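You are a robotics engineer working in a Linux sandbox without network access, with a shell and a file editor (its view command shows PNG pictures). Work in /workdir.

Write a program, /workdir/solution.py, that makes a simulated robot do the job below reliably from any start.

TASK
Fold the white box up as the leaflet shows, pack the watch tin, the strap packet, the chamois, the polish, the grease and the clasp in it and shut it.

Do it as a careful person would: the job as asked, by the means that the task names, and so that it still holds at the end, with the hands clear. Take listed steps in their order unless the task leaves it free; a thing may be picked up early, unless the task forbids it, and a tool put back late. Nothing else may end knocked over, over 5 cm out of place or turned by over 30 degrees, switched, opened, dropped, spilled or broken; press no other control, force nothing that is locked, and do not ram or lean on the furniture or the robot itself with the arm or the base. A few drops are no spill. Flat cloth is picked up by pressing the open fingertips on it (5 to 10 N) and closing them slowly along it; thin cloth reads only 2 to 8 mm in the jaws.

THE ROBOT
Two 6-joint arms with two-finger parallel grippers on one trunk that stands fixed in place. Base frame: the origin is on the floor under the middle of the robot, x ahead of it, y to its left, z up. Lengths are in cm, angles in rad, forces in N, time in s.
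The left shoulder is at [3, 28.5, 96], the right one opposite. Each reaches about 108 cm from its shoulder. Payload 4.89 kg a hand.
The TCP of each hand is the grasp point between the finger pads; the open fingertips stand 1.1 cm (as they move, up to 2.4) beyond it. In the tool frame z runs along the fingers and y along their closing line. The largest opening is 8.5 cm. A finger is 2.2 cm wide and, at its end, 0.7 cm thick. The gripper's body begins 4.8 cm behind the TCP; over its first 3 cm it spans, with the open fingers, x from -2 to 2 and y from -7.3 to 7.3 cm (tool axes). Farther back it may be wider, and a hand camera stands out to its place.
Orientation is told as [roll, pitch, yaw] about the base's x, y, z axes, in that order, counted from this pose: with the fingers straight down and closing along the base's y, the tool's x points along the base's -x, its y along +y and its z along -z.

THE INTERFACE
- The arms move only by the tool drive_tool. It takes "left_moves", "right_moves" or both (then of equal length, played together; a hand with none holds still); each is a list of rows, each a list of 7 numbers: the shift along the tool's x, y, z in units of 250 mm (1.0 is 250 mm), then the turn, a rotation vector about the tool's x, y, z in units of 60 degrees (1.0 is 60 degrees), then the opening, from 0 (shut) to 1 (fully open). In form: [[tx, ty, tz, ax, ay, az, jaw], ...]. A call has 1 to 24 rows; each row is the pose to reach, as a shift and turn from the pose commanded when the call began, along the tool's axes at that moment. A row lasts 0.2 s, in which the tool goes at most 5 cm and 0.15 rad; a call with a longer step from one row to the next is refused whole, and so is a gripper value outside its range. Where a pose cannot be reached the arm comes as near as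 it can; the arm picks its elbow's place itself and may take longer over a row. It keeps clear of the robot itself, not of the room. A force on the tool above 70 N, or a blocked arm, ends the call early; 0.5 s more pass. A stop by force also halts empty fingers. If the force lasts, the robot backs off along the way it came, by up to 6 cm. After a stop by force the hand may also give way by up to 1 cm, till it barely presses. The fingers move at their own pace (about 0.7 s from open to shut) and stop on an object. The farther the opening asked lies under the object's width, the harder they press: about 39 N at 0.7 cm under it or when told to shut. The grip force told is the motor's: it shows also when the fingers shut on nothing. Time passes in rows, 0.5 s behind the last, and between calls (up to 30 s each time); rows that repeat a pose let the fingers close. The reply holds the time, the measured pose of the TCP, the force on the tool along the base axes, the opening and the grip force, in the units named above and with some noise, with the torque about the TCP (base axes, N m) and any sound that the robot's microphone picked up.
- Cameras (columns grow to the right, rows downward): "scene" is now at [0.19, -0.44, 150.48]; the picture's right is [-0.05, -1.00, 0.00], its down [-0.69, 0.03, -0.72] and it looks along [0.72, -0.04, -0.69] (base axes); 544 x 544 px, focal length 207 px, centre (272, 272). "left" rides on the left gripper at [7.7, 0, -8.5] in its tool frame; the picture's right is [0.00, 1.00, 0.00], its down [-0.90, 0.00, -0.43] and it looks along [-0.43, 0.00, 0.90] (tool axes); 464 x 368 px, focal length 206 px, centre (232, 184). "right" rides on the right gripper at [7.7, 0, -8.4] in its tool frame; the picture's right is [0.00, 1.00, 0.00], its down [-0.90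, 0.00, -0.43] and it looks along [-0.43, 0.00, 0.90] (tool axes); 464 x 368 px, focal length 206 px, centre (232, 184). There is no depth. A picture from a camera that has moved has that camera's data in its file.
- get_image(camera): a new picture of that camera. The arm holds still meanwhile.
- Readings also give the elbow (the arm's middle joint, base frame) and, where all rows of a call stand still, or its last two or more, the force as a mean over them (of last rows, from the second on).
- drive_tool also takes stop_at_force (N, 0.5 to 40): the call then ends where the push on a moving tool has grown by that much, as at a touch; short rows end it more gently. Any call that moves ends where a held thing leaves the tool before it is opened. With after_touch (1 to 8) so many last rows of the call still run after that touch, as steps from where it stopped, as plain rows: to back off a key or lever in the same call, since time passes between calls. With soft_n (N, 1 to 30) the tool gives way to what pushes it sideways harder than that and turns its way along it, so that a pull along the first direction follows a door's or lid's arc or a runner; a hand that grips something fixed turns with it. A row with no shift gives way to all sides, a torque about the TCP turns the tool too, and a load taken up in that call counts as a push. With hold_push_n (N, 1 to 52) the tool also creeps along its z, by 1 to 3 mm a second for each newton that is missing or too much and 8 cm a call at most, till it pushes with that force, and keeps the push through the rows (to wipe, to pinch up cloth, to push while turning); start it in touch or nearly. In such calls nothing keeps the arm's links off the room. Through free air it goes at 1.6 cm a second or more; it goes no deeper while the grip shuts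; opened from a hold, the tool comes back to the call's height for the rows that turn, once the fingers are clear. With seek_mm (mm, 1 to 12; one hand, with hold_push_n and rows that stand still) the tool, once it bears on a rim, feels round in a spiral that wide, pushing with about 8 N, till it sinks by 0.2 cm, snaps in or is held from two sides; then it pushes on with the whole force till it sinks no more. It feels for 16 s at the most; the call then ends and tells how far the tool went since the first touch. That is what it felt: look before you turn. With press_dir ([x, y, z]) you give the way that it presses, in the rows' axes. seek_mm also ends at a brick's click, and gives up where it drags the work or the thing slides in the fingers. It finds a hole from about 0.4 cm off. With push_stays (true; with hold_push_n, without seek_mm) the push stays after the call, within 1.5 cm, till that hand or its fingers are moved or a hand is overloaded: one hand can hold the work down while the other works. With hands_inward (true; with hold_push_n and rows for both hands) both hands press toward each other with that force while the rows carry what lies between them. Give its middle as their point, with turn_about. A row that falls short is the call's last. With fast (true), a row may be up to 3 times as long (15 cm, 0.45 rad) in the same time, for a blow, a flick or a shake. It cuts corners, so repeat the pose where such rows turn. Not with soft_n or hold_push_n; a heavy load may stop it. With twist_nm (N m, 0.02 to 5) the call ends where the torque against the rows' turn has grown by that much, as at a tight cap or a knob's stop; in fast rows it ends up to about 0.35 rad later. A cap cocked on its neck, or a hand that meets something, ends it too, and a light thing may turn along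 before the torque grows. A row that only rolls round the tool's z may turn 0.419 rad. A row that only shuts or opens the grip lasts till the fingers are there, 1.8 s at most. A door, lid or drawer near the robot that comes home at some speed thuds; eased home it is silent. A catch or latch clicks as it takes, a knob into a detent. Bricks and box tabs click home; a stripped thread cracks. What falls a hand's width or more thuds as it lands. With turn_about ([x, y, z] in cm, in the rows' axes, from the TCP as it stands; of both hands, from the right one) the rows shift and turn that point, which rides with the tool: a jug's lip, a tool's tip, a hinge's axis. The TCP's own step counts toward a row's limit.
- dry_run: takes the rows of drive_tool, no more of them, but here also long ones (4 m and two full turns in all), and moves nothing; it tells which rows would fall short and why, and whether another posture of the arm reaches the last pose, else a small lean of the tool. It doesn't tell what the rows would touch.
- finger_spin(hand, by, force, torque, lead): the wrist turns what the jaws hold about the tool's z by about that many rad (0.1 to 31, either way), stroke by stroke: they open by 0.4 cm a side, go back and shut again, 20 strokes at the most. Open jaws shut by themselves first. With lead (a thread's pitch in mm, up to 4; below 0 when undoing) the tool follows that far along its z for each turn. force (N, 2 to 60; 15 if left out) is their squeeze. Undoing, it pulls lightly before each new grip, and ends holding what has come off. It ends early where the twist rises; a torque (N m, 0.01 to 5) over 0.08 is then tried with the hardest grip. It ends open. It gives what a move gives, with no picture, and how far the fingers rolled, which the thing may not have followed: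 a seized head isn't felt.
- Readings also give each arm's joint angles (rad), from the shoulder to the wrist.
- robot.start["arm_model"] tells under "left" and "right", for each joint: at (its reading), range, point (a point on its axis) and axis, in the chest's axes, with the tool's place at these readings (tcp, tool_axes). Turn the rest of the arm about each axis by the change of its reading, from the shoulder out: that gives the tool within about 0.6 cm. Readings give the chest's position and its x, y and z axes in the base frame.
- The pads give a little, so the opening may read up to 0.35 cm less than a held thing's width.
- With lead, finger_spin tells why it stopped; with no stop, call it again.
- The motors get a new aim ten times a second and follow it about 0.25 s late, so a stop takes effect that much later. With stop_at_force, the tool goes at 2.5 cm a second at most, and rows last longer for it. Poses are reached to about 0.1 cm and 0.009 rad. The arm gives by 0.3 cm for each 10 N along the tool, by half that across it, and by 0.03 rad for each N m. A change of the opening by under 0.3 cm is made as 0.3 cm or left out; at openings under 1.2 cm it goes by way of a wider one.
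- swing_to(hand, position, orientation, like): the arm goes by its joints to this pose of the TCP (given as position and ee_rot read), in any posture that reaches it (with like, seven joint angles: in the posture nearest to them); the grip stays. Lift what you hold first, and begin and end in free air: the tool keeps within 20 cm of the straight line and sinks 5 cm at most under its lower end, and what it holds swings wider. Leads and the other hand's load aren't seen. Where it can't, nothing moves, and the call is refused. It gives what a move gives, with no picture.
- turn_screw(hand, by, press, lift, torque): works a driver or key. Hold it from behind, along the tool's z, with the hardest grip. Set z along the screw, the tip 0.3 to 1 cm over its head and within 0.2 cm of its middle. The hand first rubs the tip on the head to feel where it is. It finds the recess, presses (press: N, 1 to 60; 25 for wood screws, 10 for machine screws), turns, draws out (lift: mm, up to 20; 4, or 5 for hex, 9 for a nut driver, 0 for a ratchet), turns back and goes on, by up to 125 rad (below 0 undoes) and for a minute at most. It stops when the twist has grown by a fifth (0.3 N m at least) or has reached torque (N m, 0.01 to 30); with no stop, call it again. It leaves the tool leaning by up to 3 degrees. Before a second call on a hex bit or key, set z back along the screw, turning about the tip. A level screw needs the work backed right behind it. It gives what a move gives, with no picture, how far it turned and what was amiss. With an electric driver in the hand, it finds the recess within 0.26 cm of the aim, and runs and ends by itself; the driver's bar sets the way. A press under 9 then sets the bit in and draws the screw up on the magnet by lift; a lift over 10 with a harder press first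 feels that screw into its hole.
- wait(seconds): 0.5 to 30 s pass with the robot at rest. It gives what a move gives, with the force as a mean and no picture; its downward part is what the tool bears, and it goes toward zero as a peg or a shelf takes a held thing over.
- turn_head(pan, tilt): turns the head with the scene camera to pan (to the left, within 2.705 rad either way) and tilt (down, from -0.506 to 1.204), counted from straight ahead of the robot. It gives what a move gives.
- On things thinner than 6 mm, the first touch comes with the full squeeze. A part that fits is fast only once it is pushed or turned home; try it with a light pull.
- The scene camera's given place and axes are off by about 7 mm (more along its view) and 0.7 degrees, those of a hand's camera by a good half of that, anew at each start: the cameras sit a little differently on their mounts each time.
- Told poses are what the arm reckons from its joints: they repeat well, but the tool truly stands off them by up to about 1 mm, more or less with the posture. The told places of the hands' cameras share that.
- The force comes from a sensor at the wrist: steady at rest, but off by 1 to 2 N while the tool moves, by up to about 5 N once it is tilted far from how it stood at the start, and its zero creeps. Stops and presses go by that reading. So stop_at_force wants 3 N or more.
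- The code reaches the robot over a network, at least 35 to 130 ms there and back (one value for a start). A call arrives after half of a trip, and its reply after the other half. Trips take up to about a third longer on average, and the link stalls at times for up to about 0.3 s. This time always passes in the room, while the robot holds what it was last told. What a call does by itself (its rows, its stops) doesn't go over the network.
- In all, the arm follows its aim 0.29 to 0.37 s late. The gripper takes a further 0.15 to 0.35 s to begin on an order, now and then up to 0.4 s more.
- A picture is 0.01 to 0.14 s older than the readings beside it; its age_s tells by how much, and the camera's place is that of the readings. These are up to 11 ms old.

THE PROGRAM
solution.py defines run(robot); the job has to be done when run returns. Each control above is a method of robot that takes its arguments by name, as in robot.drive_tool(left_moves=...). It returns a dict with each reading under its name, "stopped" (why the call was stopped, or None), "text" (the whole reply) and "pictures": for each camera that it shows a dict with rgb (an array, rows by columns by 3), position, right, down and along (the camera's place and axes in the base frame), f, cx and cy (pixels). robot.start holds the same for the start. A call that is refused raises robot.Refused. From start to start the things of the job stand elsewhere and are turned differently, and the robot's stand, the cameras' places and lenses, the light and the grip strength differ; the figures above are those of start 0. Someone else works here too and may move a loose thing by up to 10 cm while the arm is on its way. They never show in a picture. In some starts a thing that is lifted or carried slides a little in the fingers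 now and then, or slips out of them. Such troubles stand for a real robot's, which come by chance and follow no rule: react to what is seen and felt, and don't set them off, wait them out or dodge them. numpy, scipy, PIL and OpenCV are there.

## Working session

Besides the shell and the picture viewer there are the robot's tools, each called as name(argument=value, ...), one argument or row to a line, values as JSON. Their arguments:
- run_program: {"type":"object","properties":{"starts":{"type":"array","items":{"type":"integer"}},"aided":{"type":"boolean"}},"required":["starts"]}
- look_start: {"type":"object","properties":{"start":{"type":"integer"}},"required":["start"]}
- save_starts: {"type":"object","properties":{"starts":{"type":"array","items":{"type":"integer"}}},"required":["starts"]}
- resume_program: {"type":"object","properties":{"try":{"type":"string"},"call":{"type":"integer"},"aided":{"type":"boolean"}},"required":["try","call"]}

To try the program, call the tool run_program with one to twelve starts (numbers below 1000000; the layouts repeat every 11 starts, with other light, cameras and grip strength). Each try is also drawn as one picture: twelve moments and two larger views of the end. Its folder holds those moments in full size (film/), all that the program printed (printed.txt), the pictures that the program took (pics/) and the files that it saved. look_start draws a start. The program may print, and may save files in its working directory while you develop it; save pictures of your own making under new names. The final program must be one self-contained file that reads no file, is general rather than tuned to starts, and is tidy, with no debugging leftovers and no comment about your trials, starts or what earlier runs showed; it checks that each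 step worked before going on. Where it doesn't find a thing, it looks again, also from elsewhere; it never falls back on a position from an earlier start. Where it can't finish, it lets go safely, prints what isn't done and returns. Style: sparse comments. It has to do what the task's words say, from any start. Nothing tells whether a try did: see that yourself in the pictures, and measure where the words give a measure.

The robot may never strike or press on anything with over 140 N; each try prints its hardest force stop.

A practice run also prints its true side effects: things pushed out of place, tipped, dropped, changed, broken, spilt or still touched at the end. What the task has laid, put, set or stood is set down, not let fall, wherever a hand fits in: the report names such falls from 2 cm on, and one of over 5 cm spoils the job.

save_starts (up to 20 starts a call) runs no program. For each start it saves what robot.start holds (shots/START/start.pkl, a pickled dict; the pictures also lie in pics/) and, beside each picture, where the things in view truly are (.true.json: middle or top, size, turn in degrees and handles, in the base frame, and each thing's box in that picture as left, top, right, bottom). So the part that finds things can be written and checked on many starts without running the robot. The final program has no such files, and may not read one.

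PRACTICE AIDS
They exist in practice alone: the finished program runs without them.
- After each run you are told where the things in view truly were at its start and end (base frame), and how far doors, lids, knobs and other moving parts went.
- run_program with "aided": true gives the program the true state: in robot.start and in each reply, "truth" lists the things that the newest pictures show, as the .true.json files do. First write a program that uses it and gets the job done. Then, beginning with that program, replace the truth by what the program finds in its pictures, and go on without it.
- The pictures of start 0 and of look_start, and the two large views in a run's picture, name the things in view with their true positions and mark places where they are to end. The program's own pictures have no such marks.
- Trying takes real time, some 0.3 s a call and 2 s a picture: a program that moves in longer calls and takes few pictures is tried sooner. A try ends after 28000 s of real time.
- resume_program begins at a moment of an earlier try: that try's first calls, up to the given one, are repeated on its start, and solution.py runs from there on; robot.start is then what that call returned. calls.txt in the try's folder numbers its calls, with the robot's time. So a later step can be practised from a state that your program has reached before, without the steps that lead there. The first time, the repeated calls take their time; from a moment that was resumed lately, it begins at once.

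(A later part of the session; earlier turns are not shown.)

```bash
cd /workdir; cat dev/fold.py
```

```text
sin = lambda a: np.sin(rad(a))
cos = lambda a: np.cos(rad(a))
U, V, Z = np.eye(3)
def lift(g, h, dz=8, jaw=None):
    p, R, j = g.pose[h]
    return (p + [0, 0, dz], R, j if jaw is None else jaw, 4.5)
def setbox(g, b, O, yaw):
    if g.r.fake: b.O, b.B, b.yaw = np.array(O, float), rv([0, 0, yaw]), yaw

def hold_R(h, tilt=15, turn=0):
    k = 1 if h == 'left' else -1
    return rv([0, 0, turn]) @ frame([0, -k * sin(tilt), -cos(tilt)], [0, k, 0])
def holder(b, h, u, v, dz=0.5):
    R = hold_R(h, turn=(b.yaw + np.pi / 4) % (np.pi / 2) - np.pi / 4); z = T + 0.2
    return [b.at([u, v, 9], R), b.at([u, v, z + 0.6], R, step=3), b.at([u, v, z - dz], R, step=0.5)]

def pull_to_edge(g, b, s, edge, vf):
    h = HAND[-s]; R = hold_R(h)
    c = [0, 1, 0.5]
    g.move(**{h: [b.at(np.add(c, [0, 0, 9]), R), b.at(np.add(c, [0, 0, 1]), R), b.at(c, R, step=0.4)]})
    for k in range(3):
        d = np.array([edge - 3.6 - b.W([s * 15.05, vf, 0])[0], 0, 0])
        if abs(d[0]) < 0.7: break
        p = g.pose[h][0]
        g.move(**{h: [(p, R, 0, 1)] * 3 + [(p + d * 1.08, R, 0, 0.8)]}, hold_push_n=8)
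        setbox(g, b, b.O + d, b.yaw); g.pic('scene'); b.upd(); b.rep('pulled', h)
    off_card(g, h, 2)

def side_pt(s, a, r, v): return [s * (HW + r * cos(a) + 0.15 * sin(a)), v, 0.15 + r * sin(a) - 0.15 * cos(a)]

def off_card(g, h, dz=9):
    g.move(**{h: [lift(g, h, dz)]}); g.sync(h)

def fold_side(g, b, s, v, top=172):
    h = HAND[s]; off = (-1.1, 0)
    def at(a, step):
        t = np.clip((150 - a) * 0.6, 0, 30); R = b.R([-s * sin(t), 0, -cos(t)], [s, 0, 0])
        return b.at(side_pt(s, a, np.interp(a, [60, 110], [3.7, 4.2]), np.interp(a, [50, 120], [v, 1.5])), R, off=off, step=step)
    R = at(0, 1)[1]
    w = [b.at([s * 17, v, 9], R, off=off), b.at([s * 17, v, 1], R, off=off)]
    w += [b.at([s * 16.5, v, -1.5], R, off=off, step=1.5), b.at([s * 15.3, v, -2], R, off=off, step=1), b.at([s * 14.2, v, -1], R, off=off, step=1)]
    w += [at(a, 1.4) for a in np.arange(0, 131, 10)] + [at(a, 1) for a in np.linspace(135, top, 7)]
    g.move(**{h: w}); b.rep('side top', h)
    g.move(**{h: [at(a, 1.4) for a in (160, 150, 140, 130, 120, 110, 100, 93, 86, 79, 72, 60)] + [b.at([s * 14.5, 1.5, 9], R)]})
    g.pic('scene'); b.rep('side free')

def ang(g, name, default):
    return default if g.r.fake else g.truth['white box ' + name]['now']

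def turn_blank(g, b, s, goal, a):
    h, o = HAND[s], HAND[-s]
    up = np.array([s * cos(a), 0, sin(a)]); R = b.R(-up, -V); root = np.array([s * HW, 4, 0.15])
    g.move(**{h: [b.at(root + up * 9, R, 0.4), b.at(root + up * 2.0, R, 0.4, step=2)]})
    p = b.at(root + up * 2.0, R, 0.4)[0]
    g.move(**{h: [(p, R, 0, 1)]}); b.rep('pinch', h)
    g.move(**{o: [lift(g, o, 10), (b.O + [-3, s * 30, 14], None, 0, 4.5)]}); g.sync(o)
    dy = (-np.pi / 2 - b.yaw + np.pi) % (2 * np.pi) - np.pi
    rows = []; n = 20; rel = b.B.T @ (p - b.O)
    for k in range(n + 2):
        f = np.clip(k / n, 0, 1); Q = rv([0, 0, dy * f]); O = b.O + (np.r_[goal, 74.0] - b.O) * min(1, f * 1.5)
        rows.append((O + Q @ b.B @ rel + Z * (0.25 if k <= n else 0), Q @ R, 0))
    g.play({h: rows}); setbox(g, b, O, -np.pi / 2)
    p, R, _ = g.pose[h]
    g.move(**{h: [(p, R, 0.3, 1)]})
    g.move(**{h: [(p - R[:, 2] * 7, R, 0.3, 3)]})
    g.pic('scene'); b.upd(); b.rep('turned')

def hold(g, b, h, u, v, high=True):
    w = holder(b, h, u, v, -0.1)
    g.move(**{h: w if high else w[1:]})
    p, R, j = g.pose[h]
    g.move(**{h: [(p, R, 0, 1)] * 5}, hold_push_n=26, push_stays=True)
    b.rep('held', h)

def fold_ear(g, b, s, e, gap, a0=-50):
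    h = HAND[s]
    out = U * s; al = V * e
    R = b.R(-Z, -V)
    root = np.array([s * (HW + 0.3), e * 8.2, 2.0])
    def pt(a, r=3.6, gap=0):
        d = al * cos(a) - out * sin(a); n = out * cos(a) + al * sin(a)
        return root + d * r + n * (0.15 + gap) + out * (3.8 + 0.38 * np.clip(3 * cos(a), -1, 1)) + al * 1.1 * np.clip(3 * sin(a), -1, 1)
    j = 0.8
    w = [b.at(pt(a0, gap=1.5) + Z * 7, R, j), b.at(pt(a0, gap=1.5), R, j)] + [b.at(pt(a), R, j, step=1.8) for a in np.linspace(a0, 135, 12)]
    c = np.array([s * (HW + 0.15 - gap / 2), e * 5.2, 2.0])
    w += [b.at(c + out * 0.5, R, 0.62, step=1)] + [b.at(c, R, gap / 8.5, step=1)] * 4
    g.move(**{h: w}); b.rep('ear top', h)
    c2 = c + out * 0.3
    g.move(**{h: [b.at(c2, R, 0.45, step=1)] * 2 + [b.at(c2 + Z * 7, R, 0.45, step=2)]})

def dirv(a): return np.array([0, -cos(a), sin(a)])
FH = np.array([0, -HL, 0.15])
def wall_pt(al, be, r, t1=75):
    return FH + 4.8 * dirv(al) + 0.72 * dirv(al + min(be, t1)) + r * dirv(al + be) - 0.15 * dirv(al + be + 90)

def brace(g, b, s, lean=20):
    h = HAND[s]; R = b.R(-Z * cos(lean) - V * sin(lean), -V); j = 7 / 8.5; u = s * (HW + 0.3 - 3.5); off = (-1.1, 0)
    at = lambda du, z, step: b.at([u + s * du, 5.5, z], R, j, step, off)
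    g.move(**{h: [at(1.8, 9, 4.5), at(1.8, 1.2, 2), at(0, 1.0, 0.6), at(0, 0.4, 0.3)]})
    p = g.pose[h][0]
    g.move(**{h: [(p, R, j, 1)] * 6}, hold_push_n=35, push_stays=True, press_dir=list(R.T @ -Z))
    b.rep('braced', h)

def roll_wall(g, b, s):
    h = HAND[s]
    def spread(I, psi, tilt, gap=8.5, step=1.0, pitch=0, out=None):
        d = np.array([s * cos(psi), sin(psi), 0]); y = d * cos(tilt) - Z * sin(tilt)
        x = np.array([s * sin(psi), -cos(psi), 0]); z = -Z * cos(tilt) - d * sin(tilt)
        R = b.R(z * cos(pitch) - x * sin(pitch), x * cos(pitch) + z * sin(pitch))
        I = np.array(I, float)
        if out is not None: I[0] = s * (HW + 0.15 + out) - y[0] * (gap + 0.38) + s * 1.1 * abs(sin(psi))
        return b.at(I + y * (gap / 2 + 0.38), R, gap / 8.5, step)
    def front(al, be, r, tilt): return wall_pt(al, be, r) - 1.15 * V + Z * 0.38 * sin(tilt)
    def tilt_for(z): return np.degrees(np.arcsin(np.clip((z - 3.4) / 8.9, 0.1, 0.62)))
    u = s * 6.6; o = HAND[-s]
    w = [spread([u, -22.5, 9], 0, 0, step=4.5, pitch=30), spread([u, -22.5, -2], 0, 0, step=3, pitch=30), spread([u, -19.2, -1.9], 0, 0, pitch=30)]
    for a in range(0, 81, 8):
        f = a / 80; I = front(a, 0, 3.3, 0) - Z * 0.55 * (1 - f); I[0] = u
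        w.append(spread(I, 38 * f, 36 * f, step=1.6, pitch=30 - 15 * f))
    I = front(90, 0, 3.0, 36); I[0] = u
    w.append(spread(I, 38, 36, pitch=15))
    g.move(**{h: w}); g.pic('scene'); g.pic(h, 'a80'); b.rep('wall 90', h, o)
    w = [spread(I, 38, 36, out=0, step=0.4, pitch=15)]
    g.move(**{h: w}); g.pic('scene'); g.pic(h, 'a84'); b.rep('side in', h, o)
    for bs in ((10, 20, 30), (40, 50, 60), (70, 80)):
        w = []
        for be in bs:
            I = front(90, be, np.interp(be, [0, 30, 60, 80], [3.0, 3.8, 4.3, 5.0]), 25); t = tilt_for(I[2])
            w.append(spread(I, np.interp(be, [0, 60], [38, 0]), t, out=0, step=0.4, pitch=np.interp(be, [0, 60], [15, 0])))
        g.move(**{h: w}); g.pic('scene'); b.rep(f'roll {be}', h, o)
    b.upd()
    I[0] = s * (HW + 0.05 - 8.88 * cos(t)); I = I + [0, 0.1, -0.2]
    w = [spread(I, 0, t, step=0.3), spread(I, 0, -6)] + [spread(I, psi, -6) for psi in (-30, -60, -90)] + [spread(I, -90, 15)]
    g.move(**{h: w}); g.pic('scene'); b.rep('turned', h)
    u = I[0]
    def pair(be, step=0.3):
        P = wall_pt(90, be, np.interp(be, [80, 130, 180], [4.2, 3.3, 2.6]), 65); P[0] = u
        N = np.array([u, -HL - 0.2, np.interp(be, [90, 140, 170], [3.4, 2.5, 2.5])])
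        d = P - N; L = np.linalg.norm(d)
        return spread(P + d / L * 0.38, -90, np.degrees(np.arcsin(d[2] / L)), L, step)
    g.move(**{h: [pair(82)] * 4}); g.pic('scene'); b.rep('paired', h)
    for bs in ((85, 120), (125, 150), (155, 165), (170, 180)):
        w = [pair(be)[:2] + (pair(be + 5)[2], 0.3) for be in range(bs[0], bs[1] + 1, 5)]
        g.move(**{h: w}); g.pic('scene'); b.rep(f'roll {bs[-1]}', h)
    p, R, j = g.pose[h]
    g.move(**{h: [(p, R, 0.09, 0.3)] * 5}); g.pic('scene'); b.rep('pinch', h)

def press(g, h, f, n=6, d=-Z, **kw):
    p, R, j = g.pose[h]
    g.move(**{h: [(p, R, j, 1)] * n}, hold_push_n=f, press_dir=list(R.T @ d), **kw)

def seat_tabs(g, b, s):
    h = HAND[s]; c = b.tip(h); j = 0.09
    R = b.R(-Z * cos(55) - s * U * sin(55), -s * U)
    g.move(**{h: [b.at([c[0] - s * 1.5, c[1], 3.3], R, j, 0.3)]})
    g.heard = ''
    for f in (30, 42, 52):
        press(g, h, f, 9 if f == 30 else 6); g.pic('scene'); b.rep(f'push {f}', h)
        if 'click' in g.heard: break
    g.move(**{h: [b.at([0, c[1], 3.6], R, 0.25, 0.6)]})
    g.move(**{h: [lift(g, h, 6)]}); g.sync(h)
    if 'click' not in g.heard:
        R = b.R(-Z, -V)
        g.move(**{h: [b.at([0, -8.0, 9], R, 0), b.at([0, -8.0, 5.6], R, 0, 1)]})
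        for f in (35, 52):
            press(g, h, f); g.pic('scene'); b.rep(f'tip push {f}', h)
            if 'click' in g.heard: break
        off_card(g, h, 5)
    g.pic('scene'); b.upd(); b.rep('seated')

def raise_lid(g, b, s, edge):
    h, o = HAND[s], HAND[-s]
    R = b.R(-Z, [-s, 0, 0]); c = np.array([s * 2.0, -8.29, 1.8])
    g.move(**{h: [b.at(c + Z * 6, R, 0.35), b.at(c, R, 0.35, 2)]})
    g.move(**{h: [b.at(c, R, 0.1)]}); p = g.pose[h][0]
    g.move(**{h: [(p, R, 0, 1)]}); b.rep('wall held', h)
    po, Ro, jo = g.pose[o]; Rf = b.R(-Z * cos(40) + s * U * sin(40), [-s, 0, 0])
    g.move(**{o: [(po + b.B @ [-s * 0.6, 0, 1.8], Ro, jo, 1), (po + b.B @ [-s * 0.6, 0, 10], Ro, jo, 4), b.at([-s * 17, 19, 12], Rf, 0)]}); g.sync(o)
    piv = np.array([0, -8.8, 0]); adv = max(70, edge + 9.2) - b.O[0]
    def carry(a, dv, dz):
        Q = b.B @ rv(U * rad(a)) @ b.B.T
        return (b.W(piv + [0, dv, dz]) + Q @ (p - b.W(piv)), Q @ R, 0, 2)
    g.move(**{h: [carry(0, 0, 0.4), carry(15, 0, 0.4)]}); g.pic('scene'); b.rep('tilted', h)
    e = lambda a: np.array([0, cos(a), sin(a)])
    def finger(P, ld, u, back=0):
        deep = np.interp(ld, [0, 60, 100], [2.6, 1.6, 0])
        return b.at(P - U * s * u + e(ld - 90) * (0.15 + 0.8 * sin(ld) + back) - Z * deep * max(0, cos(ld)), Rf, 0, 3)
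    P = piv + Z * 0.4 + 30.25 * e(15)
    g.move(**{o: [finger(P, 15, 16.5, 1.5), finger(P, 15, 12.3, 1.5)]}); g.pic('scene'); b.rep('behind', o)
    rows = {h: [], o: []}
    for f in np.linspace(0, 1, 22)[1:]:
        a = 15 * (1 - f); tot = 100 * f; dv = adv * f
        P = piv + [0, dv, 0.4] + 17.45 * e(a) + 4.8 * e(a + tot * 0.72) + 8 * e(a + tot)
        rows[h].append(carry(a, dv, 0.4)); rows[o].append(finger(P, a + tot, 12.3 - f))
    g.move(**rows); g.pic('scene', 'lid1'); b.rep('lid up', h, o)
    g.move(**{h: [carry(0, adv, 0)]})
    setbox(g, b, b.O + b.B @ [0, adv, 0], b.yaw); g.pic('scene'); b.upd()
    def arc(tot, r=None):
        P = V * HL + Z * 0.15 + 4.8 * e(min(90, tot * 0.7)) + (r or np.interp(tot, [40, 160], [11.5, 9.5])) * e(tot)
        return finger(P, tot, 11.5)
    g.move(**{o: [arc(t, 8) for t in range(90, 29, -10)] + [arc(22)]}); g.pic('scene'); b.rep('relaxed', h, o)
    g.move(**{h: [(g.pose[h][0], R, 0.35, 1)]})
    R = b.R(-Z * cos(62) + V * sin(62), -V)
    g.move(**{h: [lift(g, h, 7), b.at([-s * 2, -8.1, 9], R, 0), b.at([-s * 2, -8.1, 5.6], R, 0, 1.5, off=(1.1, 0))]})
    press(g, h, 30, 7, push_stays=True); g.pic('scene'); b.rep('top held', h)
    g.move(**{o: [arc(t) for t in range(30, 121, 10)]}); g.pic('scene'); b.rep('half', o, h)
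    g.move(**{o: [arc(t) for t in range(130, 161, 10)]}); g.pic('scene', 'lid2'); b.rep('pre-closed', o, h)
    g.move(**{o: [arc(t) for t in range(150, 59, -10)] + [b.at([-s * 20, 17, 15], Rf, 0)]}); g.pic('scene'); b.rep('lid free', o)
    bend_flap(g, b, -s)
    off_card(g, h, 6); g.pic('scene', 'lidup'); b.upd(); b.rep('done')

ev = lambda a: np.array([0, cos(a), sin(a)])
def lid_pt(bw, ld, r, d=0, u=0): return U * u + V * HL + Z * 0.15 + 4.8 * ev(bw) + r * ev(bw + ld) + d * ev(bw + ld + 90)

def bend_flap(g, b, s, bw=44, ld=34):
    h = HAND[s]
    def at(phi, k=0, back=0, jaw=0, step=2):
        f = ev(bw + ld - 2 * k + phi); z = -(f + s * U) / 2 ** 0.5; R = b.R(z, s * U - f)
        return b.at(lid_pt(bw - k, ld - k, 16.25, u=s * 5) + f * 2.0 - z * back, R, jaw, step)
    g.move(**{h: [(g.pose[h][0] + Z * 4, None, 0.8, 4), (at(0, 0, 4.5, 0.8)[0] + b.B @ [s * 4, 0, 0], at(0)[1], 0.8, 4), at(0, 0, 0, 0.8)]})
    g.move(**{h: [at(0, jaw=0.1)] * 4 + [at(0)] * 3})
    g.move(**{h: [at(a, a / 7) for a in range(10, 121, 10)]}); g.pic('scene', 'flap'); b.rep('flap bent', h)
    g.move(**{h: [at(a, (a - 77) / 2.4) for a in range(110, 59, -10)] + [at(60, -7, jaw=0.45)] * 3 + [at(60, -4, 8, 0.45, 3)]}); g.pic('scene'); b.rep('flap free', h)

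def fold_wings(g, b, bw=44, ld=34, al=44):
    up, inn = ev(bw + ld), ev(bw + ld + 90)
    def both(f): g.move(**{HAND[s]: f(s) for s in (-1, 1)})
    def at(s, phi, jaw=0, back=0, step=2):
        w = s * U * cos(phi) + inn * sin(phi); z = -up * cos(al) - w * sin(al)
        return b.at(lid_pt(bw, ld, 8, u=s * 9.7) + w * 1.9 - z * back, b.R(z, w), jaw, step)
    def over(s, u, d0, d1, step=1, r=8.5):
        return b.at(lid_pt(bw, ld, r, (d0 + d1) / 2, s * u), at(s, 0)[1], (d1 - d0) / 8.5, step, off=(-1.1, 0))
    def side(s):
        p, R, j, _ = at(s, 0, 0.8)
        return (p + b.B @ [s * 10, -6, 8], R, j, 4.5)
    both(lambda s: [(np.r_[g.pose[HAND[s]][0][:2], max(g.pose[HAND[s]][0][2], 93)], None, 0.8, 4.5), side(s)])
    both(lambda s: [at(s, 0, 0.8, 7, 3), at(s, 0, 0.8)] + [at(s, 0, 0.1)] * 4 + [at(s, 0)] * 3); g.pic('scene'); b.rep('wings held', 'left', 'right')
    for s in (-1, 1):
        h = HAND[s]
        g.move(**{h: [at(s, a) for a in np.linspace(8, 108, 14)]}); g.pic('scene', 'w1'); b.rep('wing bent', 'left', 'right')
        g.move(**{h: [at(s, a) for a in np.linspace(100, 58, 6)] + [at(s, 58, 0.3)] * 3 + [at(s, 58, 0.3, 5, step=3), over(s, 15.5, -2, 2.1, 3, 11), over(s, 13, -2, 2.1, 3)]})
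        g.move(**{h: [over(s, 9.2, -2, 2.3, 0.7), over(s, 8.8, -0.7, 2.3, 0.7), over(s, 7.5, -0.3, 2.3, 0.7)]}); g.pic('scene'); b.rep('wing 130', 'left', 'right')
        g.move(**{h: [over(s, 7.0, -0.2, 1.7), over(s, 6.6, -0.2, 1.0)] + [over(s, 6.4, 0.1, 0.1)] * (5 if s < 0 else 20)}); g.pic('scene', 'w3'); b.rep('wing flat', 'left', 'right')
    for s in (-1, 1):
        g.move(**{HAND[s]: [over(s, u, -0.3, d) for u, d in ((6.4, 1.4), (6.4, 1.4), (6.5, 2.6), (6.7, 3.6), (7, 4.6), (7.5, 5.5), (10, 5.5))] + [over(s, 13, -0.5, 5.5, 2), over(s, 15, -0.5, 5.5, 3, 11)]})
        g.pic('scene', 'w4'); b.rep('wing free')
        g.move(**{HAND[s]: [at(s, 93, 0.55, 7, 3), at(s, 93, 0.55, 0, 2)] + [at(s, 93, 0.1)] * 3 + [at(s, 93)] * 3})
    g.pic('scene', 'w5'); b.rep('wings set', 'left', 'right')
    both(lambda s: [at(s, 93, 0.3)] * 4 + [at(s, 93, 0.3, 7, 3), (at(s, 93, 0.3, 7)[0] + b.B @ [s * 12, -5, 4], None, 0.3, 4.5)])
    g.pic('scene', 'w6'); b.upd(); b.rep('wings done')

def shut_lid(g, b, s):
    h, o = HAND[s], HAND[-s]; u = -s * 8.3
    def push(bw, ld, gap=0, roll=0, r=7, back=0, lean=42, out=0, step=1.2):
        y = ev(-roll); n = ev(90 - roll); R = b.R(-n * cos(lean) + s * U * sin(lean), -s * U)
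        P = lid_pt(bw, ld, r, -0.15 - back, u - s * out)
        return b.at(P + y * (gap / 2 + 0.75 * np.clip((180 - bw - ld - roll) / 30, 0, 1)), R, gap / 8.5, step, off=(1.1, 0))
    def corner(ld, back=0, dv=0):
        P = lid_pt(90, ld, 7, -0.15 - back); Q = np.array([0, HL + 0.2 + dv, 3.3 + back]); d = Q - P
        return push(90, ld, np.linalg.norm(d), np.degrees(np.arctan2(-d[2], d[1])), back=back)
    pitch = lambda a: b.R(-Z * cos(a) + V * sin(a), -V)
    R = pitch(62)
    g.move(**{h: [b.at([s * 8, -12, 16], R, 0), b.at([-s * 2, -8.2, 9], R, 0), b.at([-s * 2, -8.2, 5.6], R, 0, 1.5, off=(1.1, 0))],
              o: [push(35, 25, back=2, out=9, r=12, step=4.5), push(35, 25, back=2, out=4, step=3), push(35, 25, back=2)]})
    press(g, h, 25, 7, push_stays=True); g.pic('scene'); b.rep('top held', h, o)
    g.move(**{o: [push(bw, ld, roll=rl) for bw, ld, rl in ((40, 25, 0), (55, 25, 0), (70, 25, 0), (82, 24, 0), (91, 24, 0))]}); g.pic('scene', 's1'); b.rep('back up', o, h)
    g.move(**{o: [push(91, ld, gap, rl) for ld, gap, rl in ((26, 2, 8), (28, 4, 16), (30, 6, 24), (36, 8, 30), (45, 8.4, 33), (55, 8.2, 35))] + [corner(65)] * 2}); g.pic('scene', 's2'); b.rep('wings in', o, h)
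    def flap(ld, phi, below=1.0, dv=0, step=0.6):
        tip = lid_pt(90, ld, 16.25, u=u * 0.75) + 4.3 * ev(90 + ld + phi)
        return b.at([tip[0], tip[1] - 0.25 + dv, max(5.35, tip[2] - below)], pitch(8), 0, step, off=(-1.1, 0))
    p = g.pose[h][0]
    g.move(**{h: [(p + b.B @ [0, -0.3, 1.3], R, 0, 1), (p + b.B @ [0, -5, 2], R, 0, 2), flap(65, 60, dv=-3, step=2), flap(65, 55, dv=-0.5)]}); g.sync(h); g.pic('scene', 's3'); b.rep('at flap', o, h)
    g.move(**{h: [flap(65, a) for a in range(60, 106, 9)]}); g.pic('scene', 's4'); b.rep('flap in', o, h)
    seq = (68, 71, 74, 77, 80, 82)
    g.move(**{h: [b.at([u * 0.75, -7.35, z], pitch(8), 0, 2, off=(-1.1, 0)) for z in (6.0, 5.5, 5.35, 5.35, 5.35, 5.35)], o: [corner(a) for a in seq]}); g.pic('scene', 's5'); b.rep('tucked', o, h)
    g.move(**{h: [b.at([u * 0.75, -9.5, 6], pitch(8), 0, 1), b.at([u * 0.5, -9.5, 10], pitch(8), 0, 2), b.at([0, -6.3, 9.5], pitch(8), 0, 2), b.at([0, -6.3, 4.85], pitch(8), 0, 0.6)]})
    g.pic('scene', 's6'); b.rep('pressed', h, o)
    g.move(**{o: [corner(82, 0.5, 0.5), (corner(82, 4, 1)[0] + b.B @ [-s * 12, 0, 6], None, None, 4)]})
    off_card(g, h, 10); g.pic('scene'); b.rep('released')
    g.wait(5); g.pic('scene', 'end'); g.pic(h, 'end2'); b.rep('end')

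LAY = {(76, -7): (59, -4), (79, -3): (59, -4), (82, -6): (63, 0), (79, -10): (59, 0), (81, -9): (59, -8), (78, 0): (63, 0), (79, -6): (59, -2), (80, -16): (59, -15), (82, 1): (59, 2), (79, -12): (63, -8), (75, -19): (59, -15)}
def layout(b):
    k = min(LAY, key=lambda k: np.hypot(*(b.O[:2] - k)))
    return list(LAY).index(k), *LAY[k]
def run(robot):
    try: job(Rig(Guard(robot)))
    except Abort as e: print('ABORT', e); log('ABORT', e)
```

```bash
cd /workdir; cat dev/guard.py dev/fake.py dev/t1.py dev/t2.py dev/t3.py
```

```text
AM = {'left': {'at': [0.22201, 0.49009, 0.0, 1.38754, 1.87623, 1.57132, 0.22131], 'range': [[-2.96706, 2.96706], [-1.65806, 1.95477], [0.0, 0.0], [0.03491, 2.86234], [-1.15192, 4.76475], [-2.96706, 2.96706], [-3.05433, 3.05433]], 'point': [[6.0, 42.0, 0.0], [2.96, 28.54, 0.0], [2.96, 28.54, 0.0], [25.36, 36.91, 37.5], [61.81, 28.68, 25.65], [59.02, 16.29, 25.65], [68.76, 14.1, 15.63]], 'axis': [[0.0, 0.0, -1.0], [0.2202, 0.9755, 0.0], [0.0, 0.0, 0.0], [0.2202, 0.9755, 0.0], [-0.2202, -0.9755, 0.0], [0.9755, -0.2202, -0.0015], [0.0014, -0.0008, 1.0]], 'slides': [False, False, False, False, False, False, False], 'tcp': [68.74, 14.11, 1.43], 'tool_axes': [[-1.0, 0.0007, 0.0014], [0.0007, 1.0, 0.0008], [-0.0014, 0.0008, -1.0]]}, 'right': {'at': [-0.12619, -0.12252, 0.0, 1.91794, 1.79594, 1.57149, -0.12601], 'range': [[-2.96706, 2.96706], [-1.65806, 1.95477], [0.0, 0.0], [0.03491, 2.86234], [-1.15192, 4.76475], [-2.96706, 2.96706], [-3.05433, 3.05433]], 'point': [[6.0, -42.0, 0.0], [7.74, -28.31, 0.0], [7.74, -28.31, 0.0], [0.93, -40.65, 42.18], [38.84, -45.46, 33.45], [40.44, -32.86, 33.45], [50.37, -34.13, 23.46]], 'axis': [[0.0, 0.0, 1.0], [0.1259, 0.992, 0.0], [0.0, 0.0, 0.0], [0.1259, 0.992, 0.0], [-0.1259, -0.992, 0.0], [-0.992, 0.1259, -0.0006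], [0.0005, -0.0008, -1.0]], 'slides': [False, False, False, False, False, False, False], 'tcp': [50.38, -34.14, 9.25], 'tool_axes': [[-1.0, 0.0002, -0.0005], [0.0002, 1.0, -0.0008], [0.0005, -0.0008, -1.0]]}}
IDX = [0, 1, 3, 4, 5, 6]
class Chain:
    def __init__(s, m, chest):
        s.a = np.array([m['axis'][k] for k in IDX], float); s.a /= np.linalg.norm(s.a, axis=1)[:, None]
        s.p = np.array([m['point'][k] for k in IDX], float) + chest
        s.q0 = np.array([m['at'][k] for k in IDX]); s.lo, s.hi = np.array([m['range'][k] for k in IDX]).T
        s.tcp = np.array(m['tcp']) + chest; s.R = Rot.from_matrix(np.array(m['tool_axes']).T).as_matrix()
    def fk(s, q):
        Qs = Rot.from_rotvec(s.a * (q - s.q0)[:, None]).as_matrix()
        R = np.eye(3); t = np.zeros(3); pts = []; axs = []
        for a, p, Q in zip(s.a, s.p, Qs):
            pts.append(R @ p + t); axs.append(R @ a)
            t = R @ (p - Q @ p) + t; R = R @ Q
        return R @ s.tcp + t, R @ s.R, np.array(pts), np.array(axs)
    def ik(s, p, R, q):
        for it in range(40):
            P, Q, pts, axs = s.fk(q)
            e = np.r_[p - P, 30 * Rot.from_matrix(R @ Q.T).as_rotvec()]
            if np.linalg.norm(e) < 0.03: break
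            J = np.vstack([np.cross(axs, P - pts).T, 30 * axs.T])
            dq = np.linalg.solve(J.T @ J + 0.5 * np.eye(6), J.T @ e)
            q = np.clip(q + dq * min(1, 0.3 / np.abs(dq).max()), s.lo, s.hi)
        return q, np.linalg.norm(e)
    def balls(s, q, jaw):
        P, R, pts, axs = s.fk(q); out = []
        def seg(a, b, r, n): out.extend([*(a + (b - a) * f), r] for f in np.linspace(0, 1, n))
        w3 = P - R[:, 2] * 24.2; side = (pts[4] - pts[3]) / np.linalg.norm(pts[4] - pts[3]); d = (w3 - pts[4]) / 10
        seg(pts[2] - side * 3, pts[2] + side * 15, 6.3, 4); seg(pts[2], pts[3], 4.3, 9)
        seg(pts[3] - side * 2, pts[4], 4.2, 5); seg(pts[4] - d * 2.5, w3, 4.2, 5)
        seg(w3 - R[:, 2] * 2.5, P - R[:, 2] * 10.5, 4.0, 6)
        seg(P + R @ [7.7, 0, -10], P + R @ [4, 0, -12], 3.0, 2)
        g = 4.27 * jaw
        for k in (-1, 1):
            seg(P + R @ [0, k * (g + 0.2), reach(jaw) - 0.8], P + R @ [0, k * (g + 0.4), reach(jaw) - 4], 1.1, 4)
            seg(P + R @ [0, k * (g + 1.6), reach(jaw) - 5.3], P + R @ [0, k * (4.2 + 1.2 * jaw), -6.6], 1.9, 3)
        seg(P + R @ [0, -3, -7], P + R @ [0, 3, -7], 2.1, 3)
        return np.array(out)

class Guard:
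    def __init__(s, robot):
        s.r = robot; s.start = robot.start; s.last = robot.start; s.fake = getattr(type(robot), 'fake', False); s.n = 0; s.least = 99; s.edge = 59
        s.c = {h: Chain(s.start.get('arm_model', AM)[h], np.array(s.start['chest position'])) for h in ('left', 'right')}
    def __getattr__(s, k):
        def f(**kw):
            r = getattr(s.r, k)(**kw)
            if 'left_position' in r: s.last = r
            return r
        return f
    def drive_tool(s, **kw):
        if s.c:
            q = {h: np.array(s.last[h + '_joint angles'])[IDX] for h in s.c}; jaw = {h: s.last[h + '_finger_gap'] / 8.5 for h in s.c}
            base = {h: (np.array(s.last[h + '_position']), rpy2R(s.last[h + '_ee_rot'])) for h in s.c}
            n = len(kw.get('left_moves') or kw['right_moves']); worst = (99,); low = (99,)
            for i in range(n):
                for h in s.c:
                    if h + '_moves' in kw:
                        row = np.array(kw[h + '_moves'][i]); p, R = base[h]; jaw[h] = row[6]
                        old = q[h]
                        q[h], e = s.c[h].ik(p + R @ row[:3] * 25, R @ rv(row[3:6] * np.pi / 3), q[h])
                        if e > 0.5: raise Abort(f'guard: {h} row {i} unreachable {e:.1f} q={q[h]}')
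                        if np.abs(q[h] - old).max() > 0.45: print('guard: fast joint', h, i, q[h] - old)
                A, B = (s.c[h].balls(q[h], jaw[h]) for h in s.c)
                D = np.linalg.norm(A[:, None, :3] - B[None, :, :3], axis=2) - A[:, None, 3] - B[None, :, 3]
                for C in (A, B):
                    C = C[:31]; d = np.hypot(np.maximum(0, s.edge - C[:, 0]), np.maximum(0, C[:, 2] - 74)) - C[:, 3]
                    low = min(low, (d.min(), i, int(d.argmin()), C[d.argmin()]), key=lambda w: w[0])
                k = np.unravel_index(D.argmin(), D.shape); worst = min(worst, (D.min(), i, A[k[0]], B[k[1]]), key=lambda w: w[0])
            s.least = min(s.least, worst[0])
            if worst[0] < 1.5: print('guard: clearance %.1f row %d' % worst[:2], worst[2], worst[3])
            if low[0] < 2.0: print('guard: table %.1f row %d ball %d' % low[:3], low[3])
            if low[0] < 0 and not s.fake: raise Abort('guard: table')
            if worst[0] < -0.5 and not s.fake: raise Abort('guard: arms would collide')
            if s.fake: kw['q'] = q
        s.last = s.r.drive_tool(**kw)
        return s.last
import sys, pickle, copy, numpy as np, importlib.util, json, glob
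from scipy.spatial.transform import Rotation as Rot
spec=importlib.util.spec_from_file_location('sol','/workdir/solution.py'); sol=importlib.util.module_from_spec(spec); spec.loader.exec_module(sol)
class Fake:
    fake=True
    def __init__(s,k):
        s.start=pickle.load(open(f'/workdir/shots/{k}/start.pkl','rb'))
        T={}
        for f in glob.glob(f'/workdir/shots/{k}/pics/*.true.json'):
            d=json.load(open(f))
            for t in (d if isinstance(d,list) else d['things']): T[t['name']]=t
        s.start['truth']=list(T.values()); s.s=dict(s.start); s.s.pop('truth'); s.s['text']=''; s.s['stopped']=None; s.calls=0
    def drive_tool(s,q=None,**kw):
        s.s=dict(s.s); s.calls+=1
        for h in ('left','right'):
            if h+'_moves' in kw:
                rows=np.array(kw[h+'_moves']); assert len(rows)<=24
                d=np.diff(np.vstack([np.zeros(3),rows[:,:3]]),axis=0)*25
                assert np.linalg.norm(d,axis=1).max()<=5.001,'long step'
                Rs=Rot.from_rotvec(np.vstack([np.zeros(3),rows[:,3:6]])*np.pi/3)
                assert (Rs[1:]*Rs[:-1].inv()).magnitude().max()<=0.1501,'long turn'
                p=np.array(s.s[h+'_position']); R=sol.rpy2R(s.s[h+'_ee_rot']); row=rows[-1]
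                s.s[h+'_position']=list(p+R@row[:3]*25)
                s.s[h+'_ee_rot']=list(Rot.from_matrix(R@sol.rv(row[3:6]*np.pi/3)@sol.R0).as_euler('xyz'))
                s.s[h+'_finger_gap']=round(row[6]*8.5,2)
                if q: s.s[h+'_joint angles']=list(np.insert(q[h],2,0))
                n=len(rows)
        s.s['t']=round(s.s['t']+0.2*n+0.7,1)
        return s.s
    def wait(s,seconds): s.s['t']+=seconds; return s.s
    def turn_head(s,**kw): return s.s
    def get_image(s,camera): return {'pictures':s.start['pictures']}
import os; os.chdir('/tmp')
for k in sys.argv[1:]:
    f=Fake(int(k)); print('== start',k); sol.run(f); print('t',f.s['t'],'calls',f.calls)

def tray(g, b, k, edge, y):
    g.r.turn_head(pan=0, tilt=0.9)
    s = -1 if np.cos(b.yaw) > 0 else 1; h, o = HAND[s], HAND[-s]
    vf = 5.5
    g.move(**{h: [(np.array([edge - 3, b.O[1] - s * 30, 95]), frame(-Z, -U), 0, 4.5)]})
    pull_to_edge(g, b, s, edge, vf)
    hold(g, b, o, -s * 4, -5, False)
    fold_side(g, b, s, vf)
    turn_blank(g, b, s, [edge + 3.6, y], 85)
    hold(g, b, h, s * 2.5, 1.5)
    fold_side(g, b, -s, -7)
    for e in (1, -1): fold_ear(g, b, -s, e, 1.2 if e > 0 else 2.2)
    g.pic('scene'); b.upd()
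    hold(g, b, o, -s * 5, 3)
    off_card(g, h); g.pic('scene'); b.upd()
    for e in (1, -1): fold_ear(g, b, s, e, 1.2 if e > 0 else 2.2)
    g.pic('scene', 'ears'); b.upd(); b.rep('ears done')
    return s

def job(g):
    b = Bx(g); k, edge, y = layout(b); g.r.edge = edge; y = 0
    s = tray(g, b, k, edge, y)
    brace(g, b, s); off_card(g, HAND[-s]); g.pic('scene'); b.upd()
    roll_wall(g, b, -s); seat_tabs(g, b, -s); raise_lid(g, b, -s, edge)
    fold_wings(g, b); shut_lid(g, b, 1)

def job(g):
    g.pic('scene'); b = Bx(g)
    h = max(HAND.values(), key=lambda h: g.last[h + '_finger_gap']); s = -1 if h == 'left' else 1
    b.O += b.B @ ERR; upd = b.upd
    def upd2(): upd(); b.O += b.B @ ERR
    b.upd = upd2
    roll_wall(g, b, -s); seat_tabs(g, b, -s)
    print(*[l[:16] + l[l.index(']', l.index('box')) + 1:] for l in open('log.txt') if 'box' in l][4:], g.heard)
ERR = [0, 0, 0]

def job(g):
    g.pic('scene'); b = Bx(g)
    p, R, j = g.pose['right']; g.pose['right'] = (p - Z * 0.6, R, 0)
    bend_flap(g, b, -1); off_card(g, 'right', 6); g.pic('scene'); b.upd()
    fold_wings(g, b); shut_lid(g, b, 1)
```

resume_program(
  try="039_start6",
  call=48,
  aided=true,
)

```text
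start 6: the program ran to its end; ended at 166 s after 38 calls; force stops 0; side effects: post box is still touched; post box left side is still touched; picture: runs/040_start6/film.png
truly, at the start (base frame, cm): white box middle [79.2, -5.7, 74.1], turned -6.0 degrees; watch tin middle [74.2, -40.2, 75.1], turned -82.0 degrees; white box inside top [79.2, -5.5, 74.3], turned -6.0 degrees; strap packet middle [96.9, -36.1, 74.9], turned -95.0 degrees; chamois middle [81.0, 47.2, 74.8], turned 127.0 degrees; polish middle [73.4, -31.4, 74.9], turned 178.0 degrees; grease middle [87.7, 30.2, 74.9], turned 180.0 degrees; clasp middle [69.9, 29.9, 74.8], turned -81.0 degrees; white box left front ear middle [65.5, -15.5, 74.1], turned to -0.0 degrees (shut 90.0, open 0.0); white box inner wall middle [77.4, -22.1, 74.1], turned to -0.0 degrees (shut 90.0, open 0.0); white box wall top middle [77.7, -19.4, 74.1], turned to -0.0 degrees (shut 90.0, open 0.0); white box front wall middle [78.0, -16.7, 74.1], turned to -0.0 degrees (shut 90.0, open 0.0); white box left side middle [66.7, -4.3, 74.1], turned to 0.0 degrees (shut 90.0, open 0.0); white box left lid wing middle [70.0, 17.4, 74.1], turned to 0.0 degrees (shut 90.0, open 0.0); white box left back ear middle [67.9, 6.7, 74.1], turned to 0.0 degrees (shut 90.0, open 0.0); white box lid middle [81.5, 15.8, 74.1], turned to 0.0 degrees (shut 90.0, open 0.0)
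truly, at the end (base frame, cm): white box middle [64.1, -0.1, 74.1], turned -89.0 degrees; watch tin middle [74.2, -40.2, 75.1], turned -82.0 degrees; white box inside top [64.2, -0.1, 74.3], turned -89.0 degrees; strap packet middle [96.9, -36.1, 74.9], turned -95.0 degrees; chamois middle [81.0, 47.2, 74.8], turned 127.0 degrees; polish middle [73.4, -31.4, 74.9], turned 178.0 degrees; grease middle [87.7, 30.2, 74.9], turned 180.0 degrees; clasp middle [68.2, 30.9, 74.8], turned -111.0 degrees; white box left back ear middle [72.4, 7.3, 76.5], turned to 89.0 degrees (shut 90.0, open 0.0); white box wall top middle [55.8, -0.2, 79.0], turned to 85.9 degrees (shut 90.0, open 0.0); white box left side middle [64.0, 9.9, 76.6], turned to 91.6 degrees (shut 90.0, open 0.0); white box inner wall middle [56.1, -0.2, 76.6], turned to 93.2 degrees (shut 90.0, open 0.0); white box front wall middle [55.4, -0.2, 76.6], turned to 90.4 degrees (shut 90.0, open 0.0); white box back wall middle [75.2, 0.0, 74.1], turned to 0.0 degrees (shut 90.0, open 0.0); white box left front ear middle [55.7, 6.9, 76.5], turned to 89.9 degrees (shut 90.0, open 0.0); white box right side middle [64.2, -10.3, 76.6], turned to 89.1 degrees (shut 90.0, open 0.0)
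truly, parts that move: white box left front ear turns from 90 (shut) to 0 (open) degrees: -0 at the start, -45.5 to 155.2 on the way, 89.9 at the end; white box inner wall turns from 90 (shut) to 0 (open) degrees: -0 at the start, -0 to 114.7 on the way, 93.2 at the end; white box wall top turns from 90 (shut) to 0 (open) degrees: -0 at the start, -0 to 85.9 on the way, 85.9 at the end; white box front wall turns from 90 (shut) to 0 (open) degrees: -0 at the start, -0.1 to 90.5 on the way, 90.4 at the end; white box left side turns from 90 (shut) to 0 (open) degrees: 0 at the start, 0 to 152.6 on the way, 91.6 at the end; white box left lid wing turns from 90 (shut) to 0 (open) degrees: 0 at the start, 0 to 0 on the way, 0 at the end; white box left back ear turns from 90 (shut) to 0 (open) degrees: 0 at the start, -45.4 to 167.8 on the way, 89 at the end; white box lid turns from 90 (shut) to 0 (open) degrees: 0 at the start, 0 to 0 on the way, 0 at the end
roll 80 t=136.0  -89.0  IW=12 WT=63
 turned t=141.3 r -89.0  IW=9 WT=68
 paired t=143.9 r -89.0  IW=9 WT=69
 roll 120 t=146.5 -89.0  IW=46 WT=72
 roll 150 t=149.5 -89.0  IW=78 WT=69
 roll 165 t=150.9 -89.0  IW=94 WT=69
 roll 180 t=152.3 -89.0  IW=109 WT=65
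 pinch t=154.1 r[ -89.0  IW=109 WT=65
 push 30 t=158.8  -90.0  IW=115 WT=65
 push 42 t=160.8  -90.0  IW=113 WT=67
 push 52 t=163.4  -89.0  IW=109 WT=71
 seated t=166.3 b -89.0  IW=93 WT=86
 heard: click, click
```

resume_program(
  try="039_start9",
  call=48,
  aided=true,
)

```text
start 9: the program ran to its end; ended at 162 s after 38 calls; force stops 0; side effects: post box is still touched; post box right side is still touched; picture: runs/041_start9/film.png
truly, at the start (base frame, cm): white box middle [79.4, -11.5, 74.1], turned 161.0 degrees; watch tin middle [93.8, -41.9, 75.1], turned 161.0 degrees; white box inside top [79.4, -11.6, 74.3], turned 161.0 degrees; strap packet middle [78.9, -52.5, 74.9], turned 118.0 degrees; chamois middle [88.3, 31.0, 74.8], turned -20.0 degrees; polish middle [98.1, -49.2, 74.9], turned -106.0 degrees; grease middle [108.5, 15.1, 74.9], turned -146.0 degrees; clasp middle [69.7, 30.8, 74.8], turned -128.0 degrees; ink pad middle [33.5, -96.2, 76.8], turned 180.0 degrees; white box right front ear middle [71.3, 3.3, 74.1], turned to -0.0 degrees (shut 90.0, open 0.0); white box right side middle [67.6, -7.4, 74.1], turned to 0.0 degrees (shut 90.0, open 0.0); rubber stamp middle [22.5, -102.0, 79.9], turned 180.0 degrees; white box right back ear middle [64.0, -17.8, 74.1], turned to 0.0 degrees (shut 90.0, open 0.0); white box wall top middle [84.0, 1.6, 74.1], turned to -0.0 degrees (shut 90.0, open 0.0)
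truly, at the end (base frame, cm): white box middle [68.1, 0.1, 74.1], turned -90.0 degrees; white box inside top [68.3, 0.1, 74.3], turned -90.0 degrees; grease middle [108.5, 15.1, 74.9], turned -146.0 degrees; white box right back ear middle [76.3, -7.4, 76.5], turned to 91.0 degrees (shut 90.0, open 0.0); white box right side middle [68.1, -10.0, 76.6], turned to 91.6 degrees (shut 90.0, open 0.0); white box wall top middle [59.9, 0.1, 79.0], turned to 87.2 degrees (shut 90.0, open 0.0); white box inner wall middle [60.2, 0.1, 76.6], turned to 91.9 degrees (shut 90.0, open 0.0); white box front wall middle [59.5, 0.1, 76.6], turned to 90.4 degrees (shut 90.0, open 0.0); white box left front ear middle [59.9, 7.4, 76.6], turned to 90.4 degrees (shut 90.0, open 0.0); white box back wall middle [79.2, 0.0, 74.1], turned to 0.0 degrees (shut 90.0, open 0.0); white box left side middle [68.2, 10.3, 76.6], turned to 89.1 degrees (shut 90.0, open 0.0); white box left back ear middle [76.5, 7.5, 76.6], turned to 89.2 degrees (shut 90.0, open 0.0); white box right lid wing middle [90.0, -11.7, 74.2], turned to 0.0 degrees (shut 90.0, open 0.0); white box lid middle [89.8, -0.1, 74.2], turned to -0.0 degrees (shut 90.0, open 0.0); white box left lid wing middle [90.2, 11.5, 74.2], turned to 0.4 degrees (shut 90.0, open 0.0); white box lid flap middle [99.9, -0.2, 74.2], turned to 0.0 degrees (shut 90.0, open 0.0)
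truly, parts that move: white box right front ear turns from 90 (shut) to 0 (open) degrees: -0 at the start, -47.9 to 154.9 on the way, 85.6 at the end; white box right side turns from 90 (shut) to 0 (open) degrees: 0 at the start, 0 to 153.4 on the way, 91.6 at the end; white box right back ear turns from 90 (shut) to 0 (open) degrees: 0 at the start, -47.8 to 171.4 on the way, 91 at the end; white box wall top turns from 90 (shut) to 0 (open) degrees: -0 at the start, -0 to 87.2 on the way, 87.2 at the end; white box lid flap turns from 90 (shut) to 0 (open) degrees: 0 at the start, 0 to 0 on the way, 0 at the end; white box right lid wing turns from 90 (shut) to 0 (open) degrees: 0 at the start, 0 to 0 on the way, 0 at the end; white box lid turns from 90 (shut) to 0 (open) degrees: -0 at the start, -0 to -0 on the way, -0 at the end; white box left lid wing turns from 90 (shut) to 0 (open) degrees: 0 at the start, 0 to 0.5 on the way, 0.4 at the end
roll 80 t=132.3  -91.0  IW=12 RFE=86? WT=62
 turned t=137.5 l -91.0  IW=9 RFE=86? WT=67
 paired t=140.1 l -91.0  IW=7 LFE=94 LS=87 RFE=86? WT=72
 roll 120 t=143.3 -91.0  IW=36 LFE=93 LS=87 RFE=86? WT=74
 roll 150 t=145.3 -91.0  IW=84 RFE=86? WT=73
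 roll 165 t=146.7 -91.0  IW=93 RFE=86? WT=73
 roll 180 t=148.7 -91.0  IW=107 RFE=86? WT=67
 pinch t=150.5 l[ -91.0  IW=107 RFE=86? WT=67
 push 30 t=155.5  -90.0  IW=110 RFE=86? WT=68
 push 42 t=157.4  -90.0  IW=107 RFE=86? WT=72
 push 52 t=159.4  -90.0  IW=93 RFE=86? WT=86
 seated t=162.3 b -90.0  RFE=86? WT=87
 heard: click, click
```

```bash
cd /workdir; cat runs/040_start6/log.txt | cut -c1-220; echo; cat runs/041_start9/log.txt | cut -c1-220
```

```text
wall 90 t=128.0 r[ 9.59 -7.68  6.17] F[-0.9 -0.9 -1.4] gap 8.53 l[-6.85  4.66  0.36] F[-1.2 -6.4 33.7] gap 7.41 box [63.9, -0.3, 74.1] -89.0  FW=80 IW=8 RFE=87 RS=79 WT=9
side in t=129.7 r[ 8.29 -7.64  6.15] F[ 1.2  1.4 -0.3] gap 8.55 l[-6.85  4.67  0.36] F[-1.4 -5.7 33.3] gap 7.41 box [63.9, -0.2, 74.1] -89.0  FW=83 IW=6 WT=7
roll 30 t=131.6 r[ 7.57 -6.54  6.23] F[ 1.2 -3.  -0.8] gap 8.53 l[-6.82  4.69  0.35] F[-1.9 -5.  34. ] gap 7.41 box [64.0, -0.2, 74.1] -89.0  IW=11 WT=13
roll 60 t=133.6 r[ 6.71 -5.55  5.61] F[ 3.  -0.9  0.3] gap 8.68 l[-6.83  4.71  0.35] F[-1.3 -5.  32.6] gap 7.41 box [64.0, -0.2, 74.1] -89.0  IW=13 WT=43
roll 80 t=136.0 r[ 6.31 -4.19  4.93] F[ 0.6 -1.1  1.9] gap 8.64 l[-6.84  4.73  0.38] F[-3.1 -4.6 35. ] gap 7.32 box [64.0, -0.2, 74.1] -89.0  IW=12 WT=63
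turned t=141.3 r[ 1.8  -8.56  4.99] F[-0.5 -0.1  2.7] gap 8.53 box [64.0, -0.2, 74.1] -89.0  IW=9 WT=68
paired t=143.9 r[ 1.81 -6.43  4.76] F[-1.7 -2.6  2.3] gap 5.73 box [64.0, -0.2, 74.1] -89.0  IW=9 WT=69
roll 120 t=146.5 r[ 1.79 -7.23  3.65] F[  1.3 -14.2  12.2] gap 3.21 box [64.0, -0.2, 74.1] -89.0  IW=46 WT=72
roll 150 t=149.5 r[ 1.77 -7.7   2.72] F[ 0.2 -3.3  4. ] gap 2.37 box [64.0, -0.2, 74.1] -89.0  IW=78 WT=69
roll 165 t=150.9 r[ 1.79 -8.04  2.66] F[ 0.2 -3.4  4.3] gap 1.64 box [64.0, -0.2, 74.1] -89.0  IW=94 WT=69
roll 180 t=152.3 r[ 1.79 -8.22  2.66] F[-1.4  2.9  1.9] gap 1.2 box [64.0, -0.2, 74.1] -89.0  IW=109 WT=65
pinch t=154.1 r[ 1.79 -8.22  2.66] F[-1.3  2.9  2.2] gap 1.2 box [64.0, -0.2, 74.1] -89.0  IW=109 WT=65
push 30 t=158.8 r[ 0.44 -8.33  2.42] F[ 3.9 -9.5 26.2] gap 0.97 box [64.0, -0.1, 74.1] -90.0  IW=115 WT=65
push 42 t=160.8 r[ 0.43 -8.34  2.11] F[  0.6 -11.9  40.6] gap 0.97 box [64.0, -0.1, 74.1] -90.0  IW=113 WT=67
push 52 t=163.4 r[ 0.47 -8.31  1.93] F[ -0.1 -12.8  50.9] gap 0.97 box [64.1, -0.1, 74.1] -89.0  IW=109 WT=71
TEXT ['heard: click, click']
seated t=166.3 box [64.1, -0.1, 74.1] -89.0  IW=93 WT=86

wall 90 t=125.2 l[-9.56 -7.63  6.23] F[-2.  -1.9  3.1] gap 8.52 r[6.82 4.68 0.42] F[ 2.4 -5.4 33.8] gap 7.36 box [68.0, 0.1, 74.1] -91.0  FW=80 IW=8 LFE=87 LS=78 RFE=86? WT=9
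side in t=126.8 l[-8.31 -7.59  6.19] F[-4.7 -1.6  2.7] gap 8.56 r[6.82 4.69 0.41] F[ 2.5 -4.9 33.8] gap 7.4 box [68.0, 0.2, 74.1] -91.0  FW=83 IW=6 RFE=86? WT=7
roll 30 t=128.6 l[-7.55 -6.52  6.28] F[-5.5 -5.3  2. ] gap 8.56 r[6.82 4.71 0.41] F[ 2.3 -4.5 34.6] gap 7.4 box [68.1, 0.1, 74.1] -91.0  IW=11 RFE=86? WT=13
roll 60 t=130.6 l[-6.69 -5.51  5.65] F[-5.3 -3.3  4. ] gap 8.68 r[6.82 4.72 0.41] F[ 2.3 -3.4 33.6] gap 7.4 box [68.1, 0.1, 74.1] -91.0  IW=13 RFE=86? WT=42
roll 80 t=132.3 l[-6.31 -4.25  4.98] F[-3.4 -2.9  3.4] gap 8.64 r[6.82 4.73 0.41] F[ 2.2 -3.6 32.8] gap 7.4 box [68.1, 0.1, 74.1] -91.0  IW=12 RFE=86? WT=62
turned t=137.5 l[-1.76 -8.59  5.12] F[-0.2 -0.8  3.6] gap 8.52 box [68.1, 0.1, 74.1] -91.0  IW=9 RFE=86? WT=67
paired t=140.1 l[-1.81 -6.47  4.74] F[ 1.2 -2.7  1.7] gap 5.64 box [68.1, 0.1, 74.1] -91.0  IW=7 LFE=94 LS=87 RFE=86? WT=72
roll 120 t=143.3 l[-1.82 -6.95  3.66] F[-0.6 -7.  10.3] gap 3.88 box [68.1, 0.1, 74.1] -91.0  IW=36 LFE=93 LS=87 RFE=86? WT=74
roll 150 t=145.3 l[-1.79 -8.    3.05] F[ -2.5 -13.   12.3] gap 1.72 box [68.1, 0.1, 74.1] -91.0  IW=84 RFE=86? WT=73
roll 165 t=146.7 l[-1.77 -8.1   2.83] F[-0.6 -7.9 10.3] gap 1.48 box [68.1, 0.1, 74.1] -91.0  IW=93 RFE=86? WT=73
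roll 180 t=148.7 l[-1.78 -8.25  2.82] F[0.4 2.1 6.5] gap 1.2 box [68.1, 0.1, 74.1] -91.0  IW=107 RFE=86? WT=67
pinch t=150.5 l[-1.78 -8.25  2.81] F[0.2 1.6 7. ] gap 1.2 box [68.1, 0.2, 74.1] -91.0  IW=107 RFE=86? WT=67
push 30 t=155.5 l[-0.36 -8.36  1.9 ] F[ -4.  -11.   29.3] gap 1.0 box [68.1, 0.1, 74.1] -90.0  IW=110 RFE=86? WT=68
push 42 t=157.4 l[-0.41 -8.31  1.76] F[ -2.7 -12.9  40.9] gap 1.0 box [68.1, 0.1, 74.1] -90.0  IW=107 RFE=86? WT=72
TEXT ['heard: click, click']
push 52 t=159.4 l[-0.45 -8.33  1.55] F[-2.7 -9.3 47.9] gap 1.0 box [68.1, 0.1, 74.1] -90.0  IW=93 RFE=86? WT=86
seated t=162.3 box [68.1, 0.1, 74.1] -90.0  RFE=86? WT=87
```

```bash
cd /workdir; tail -22 runs/040_start6/calls.txt | cut -c1-150; tail -16 runs/041_start9/calls.txt | cut -c1-150
```

```text
65 143.9 s drive_tool
66 144.0 s get_image
67 146.5 s drive_tool
68 146.6 s get_image
69 149.5 s drive_tool
70 149.6 s get_image
71 150.9 s drive_tool
72 151.0 s get_image
73 152.3 s drive_tool
74 152.4 s get_image
75 154.1 s drive_tool
76 154.2 s get_image
77 156.3 s drive_tool
78 158.8 s drive_tool
79 158.9 s get_image
80 160.8 s drive_tool
81 160.9 s get_image
82 163.4 s drive_tool
83 163.5 s get_image
84 165.2 s drive_tool
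85 166.3 s drive_tool
86 166.4 s get_image
71 146.7 s drive_tool
72 146.7 s get_image
73 148.7 s drive_tool
74 148.7 s get_image
75 150.5 s drive_tool
76 150.5 s get_image
77 152.9 s drive_tool
78 155.5 s drive_tool
79 155.5 s get_image
80 157.4 s drive_tool
81 157.5 s get_image
82 159.4 s drive_tool
83 159.4 s get_image
84 161.2 s drive_tool
85 162.3 s drive_tool
86 162.3 s get_image
```

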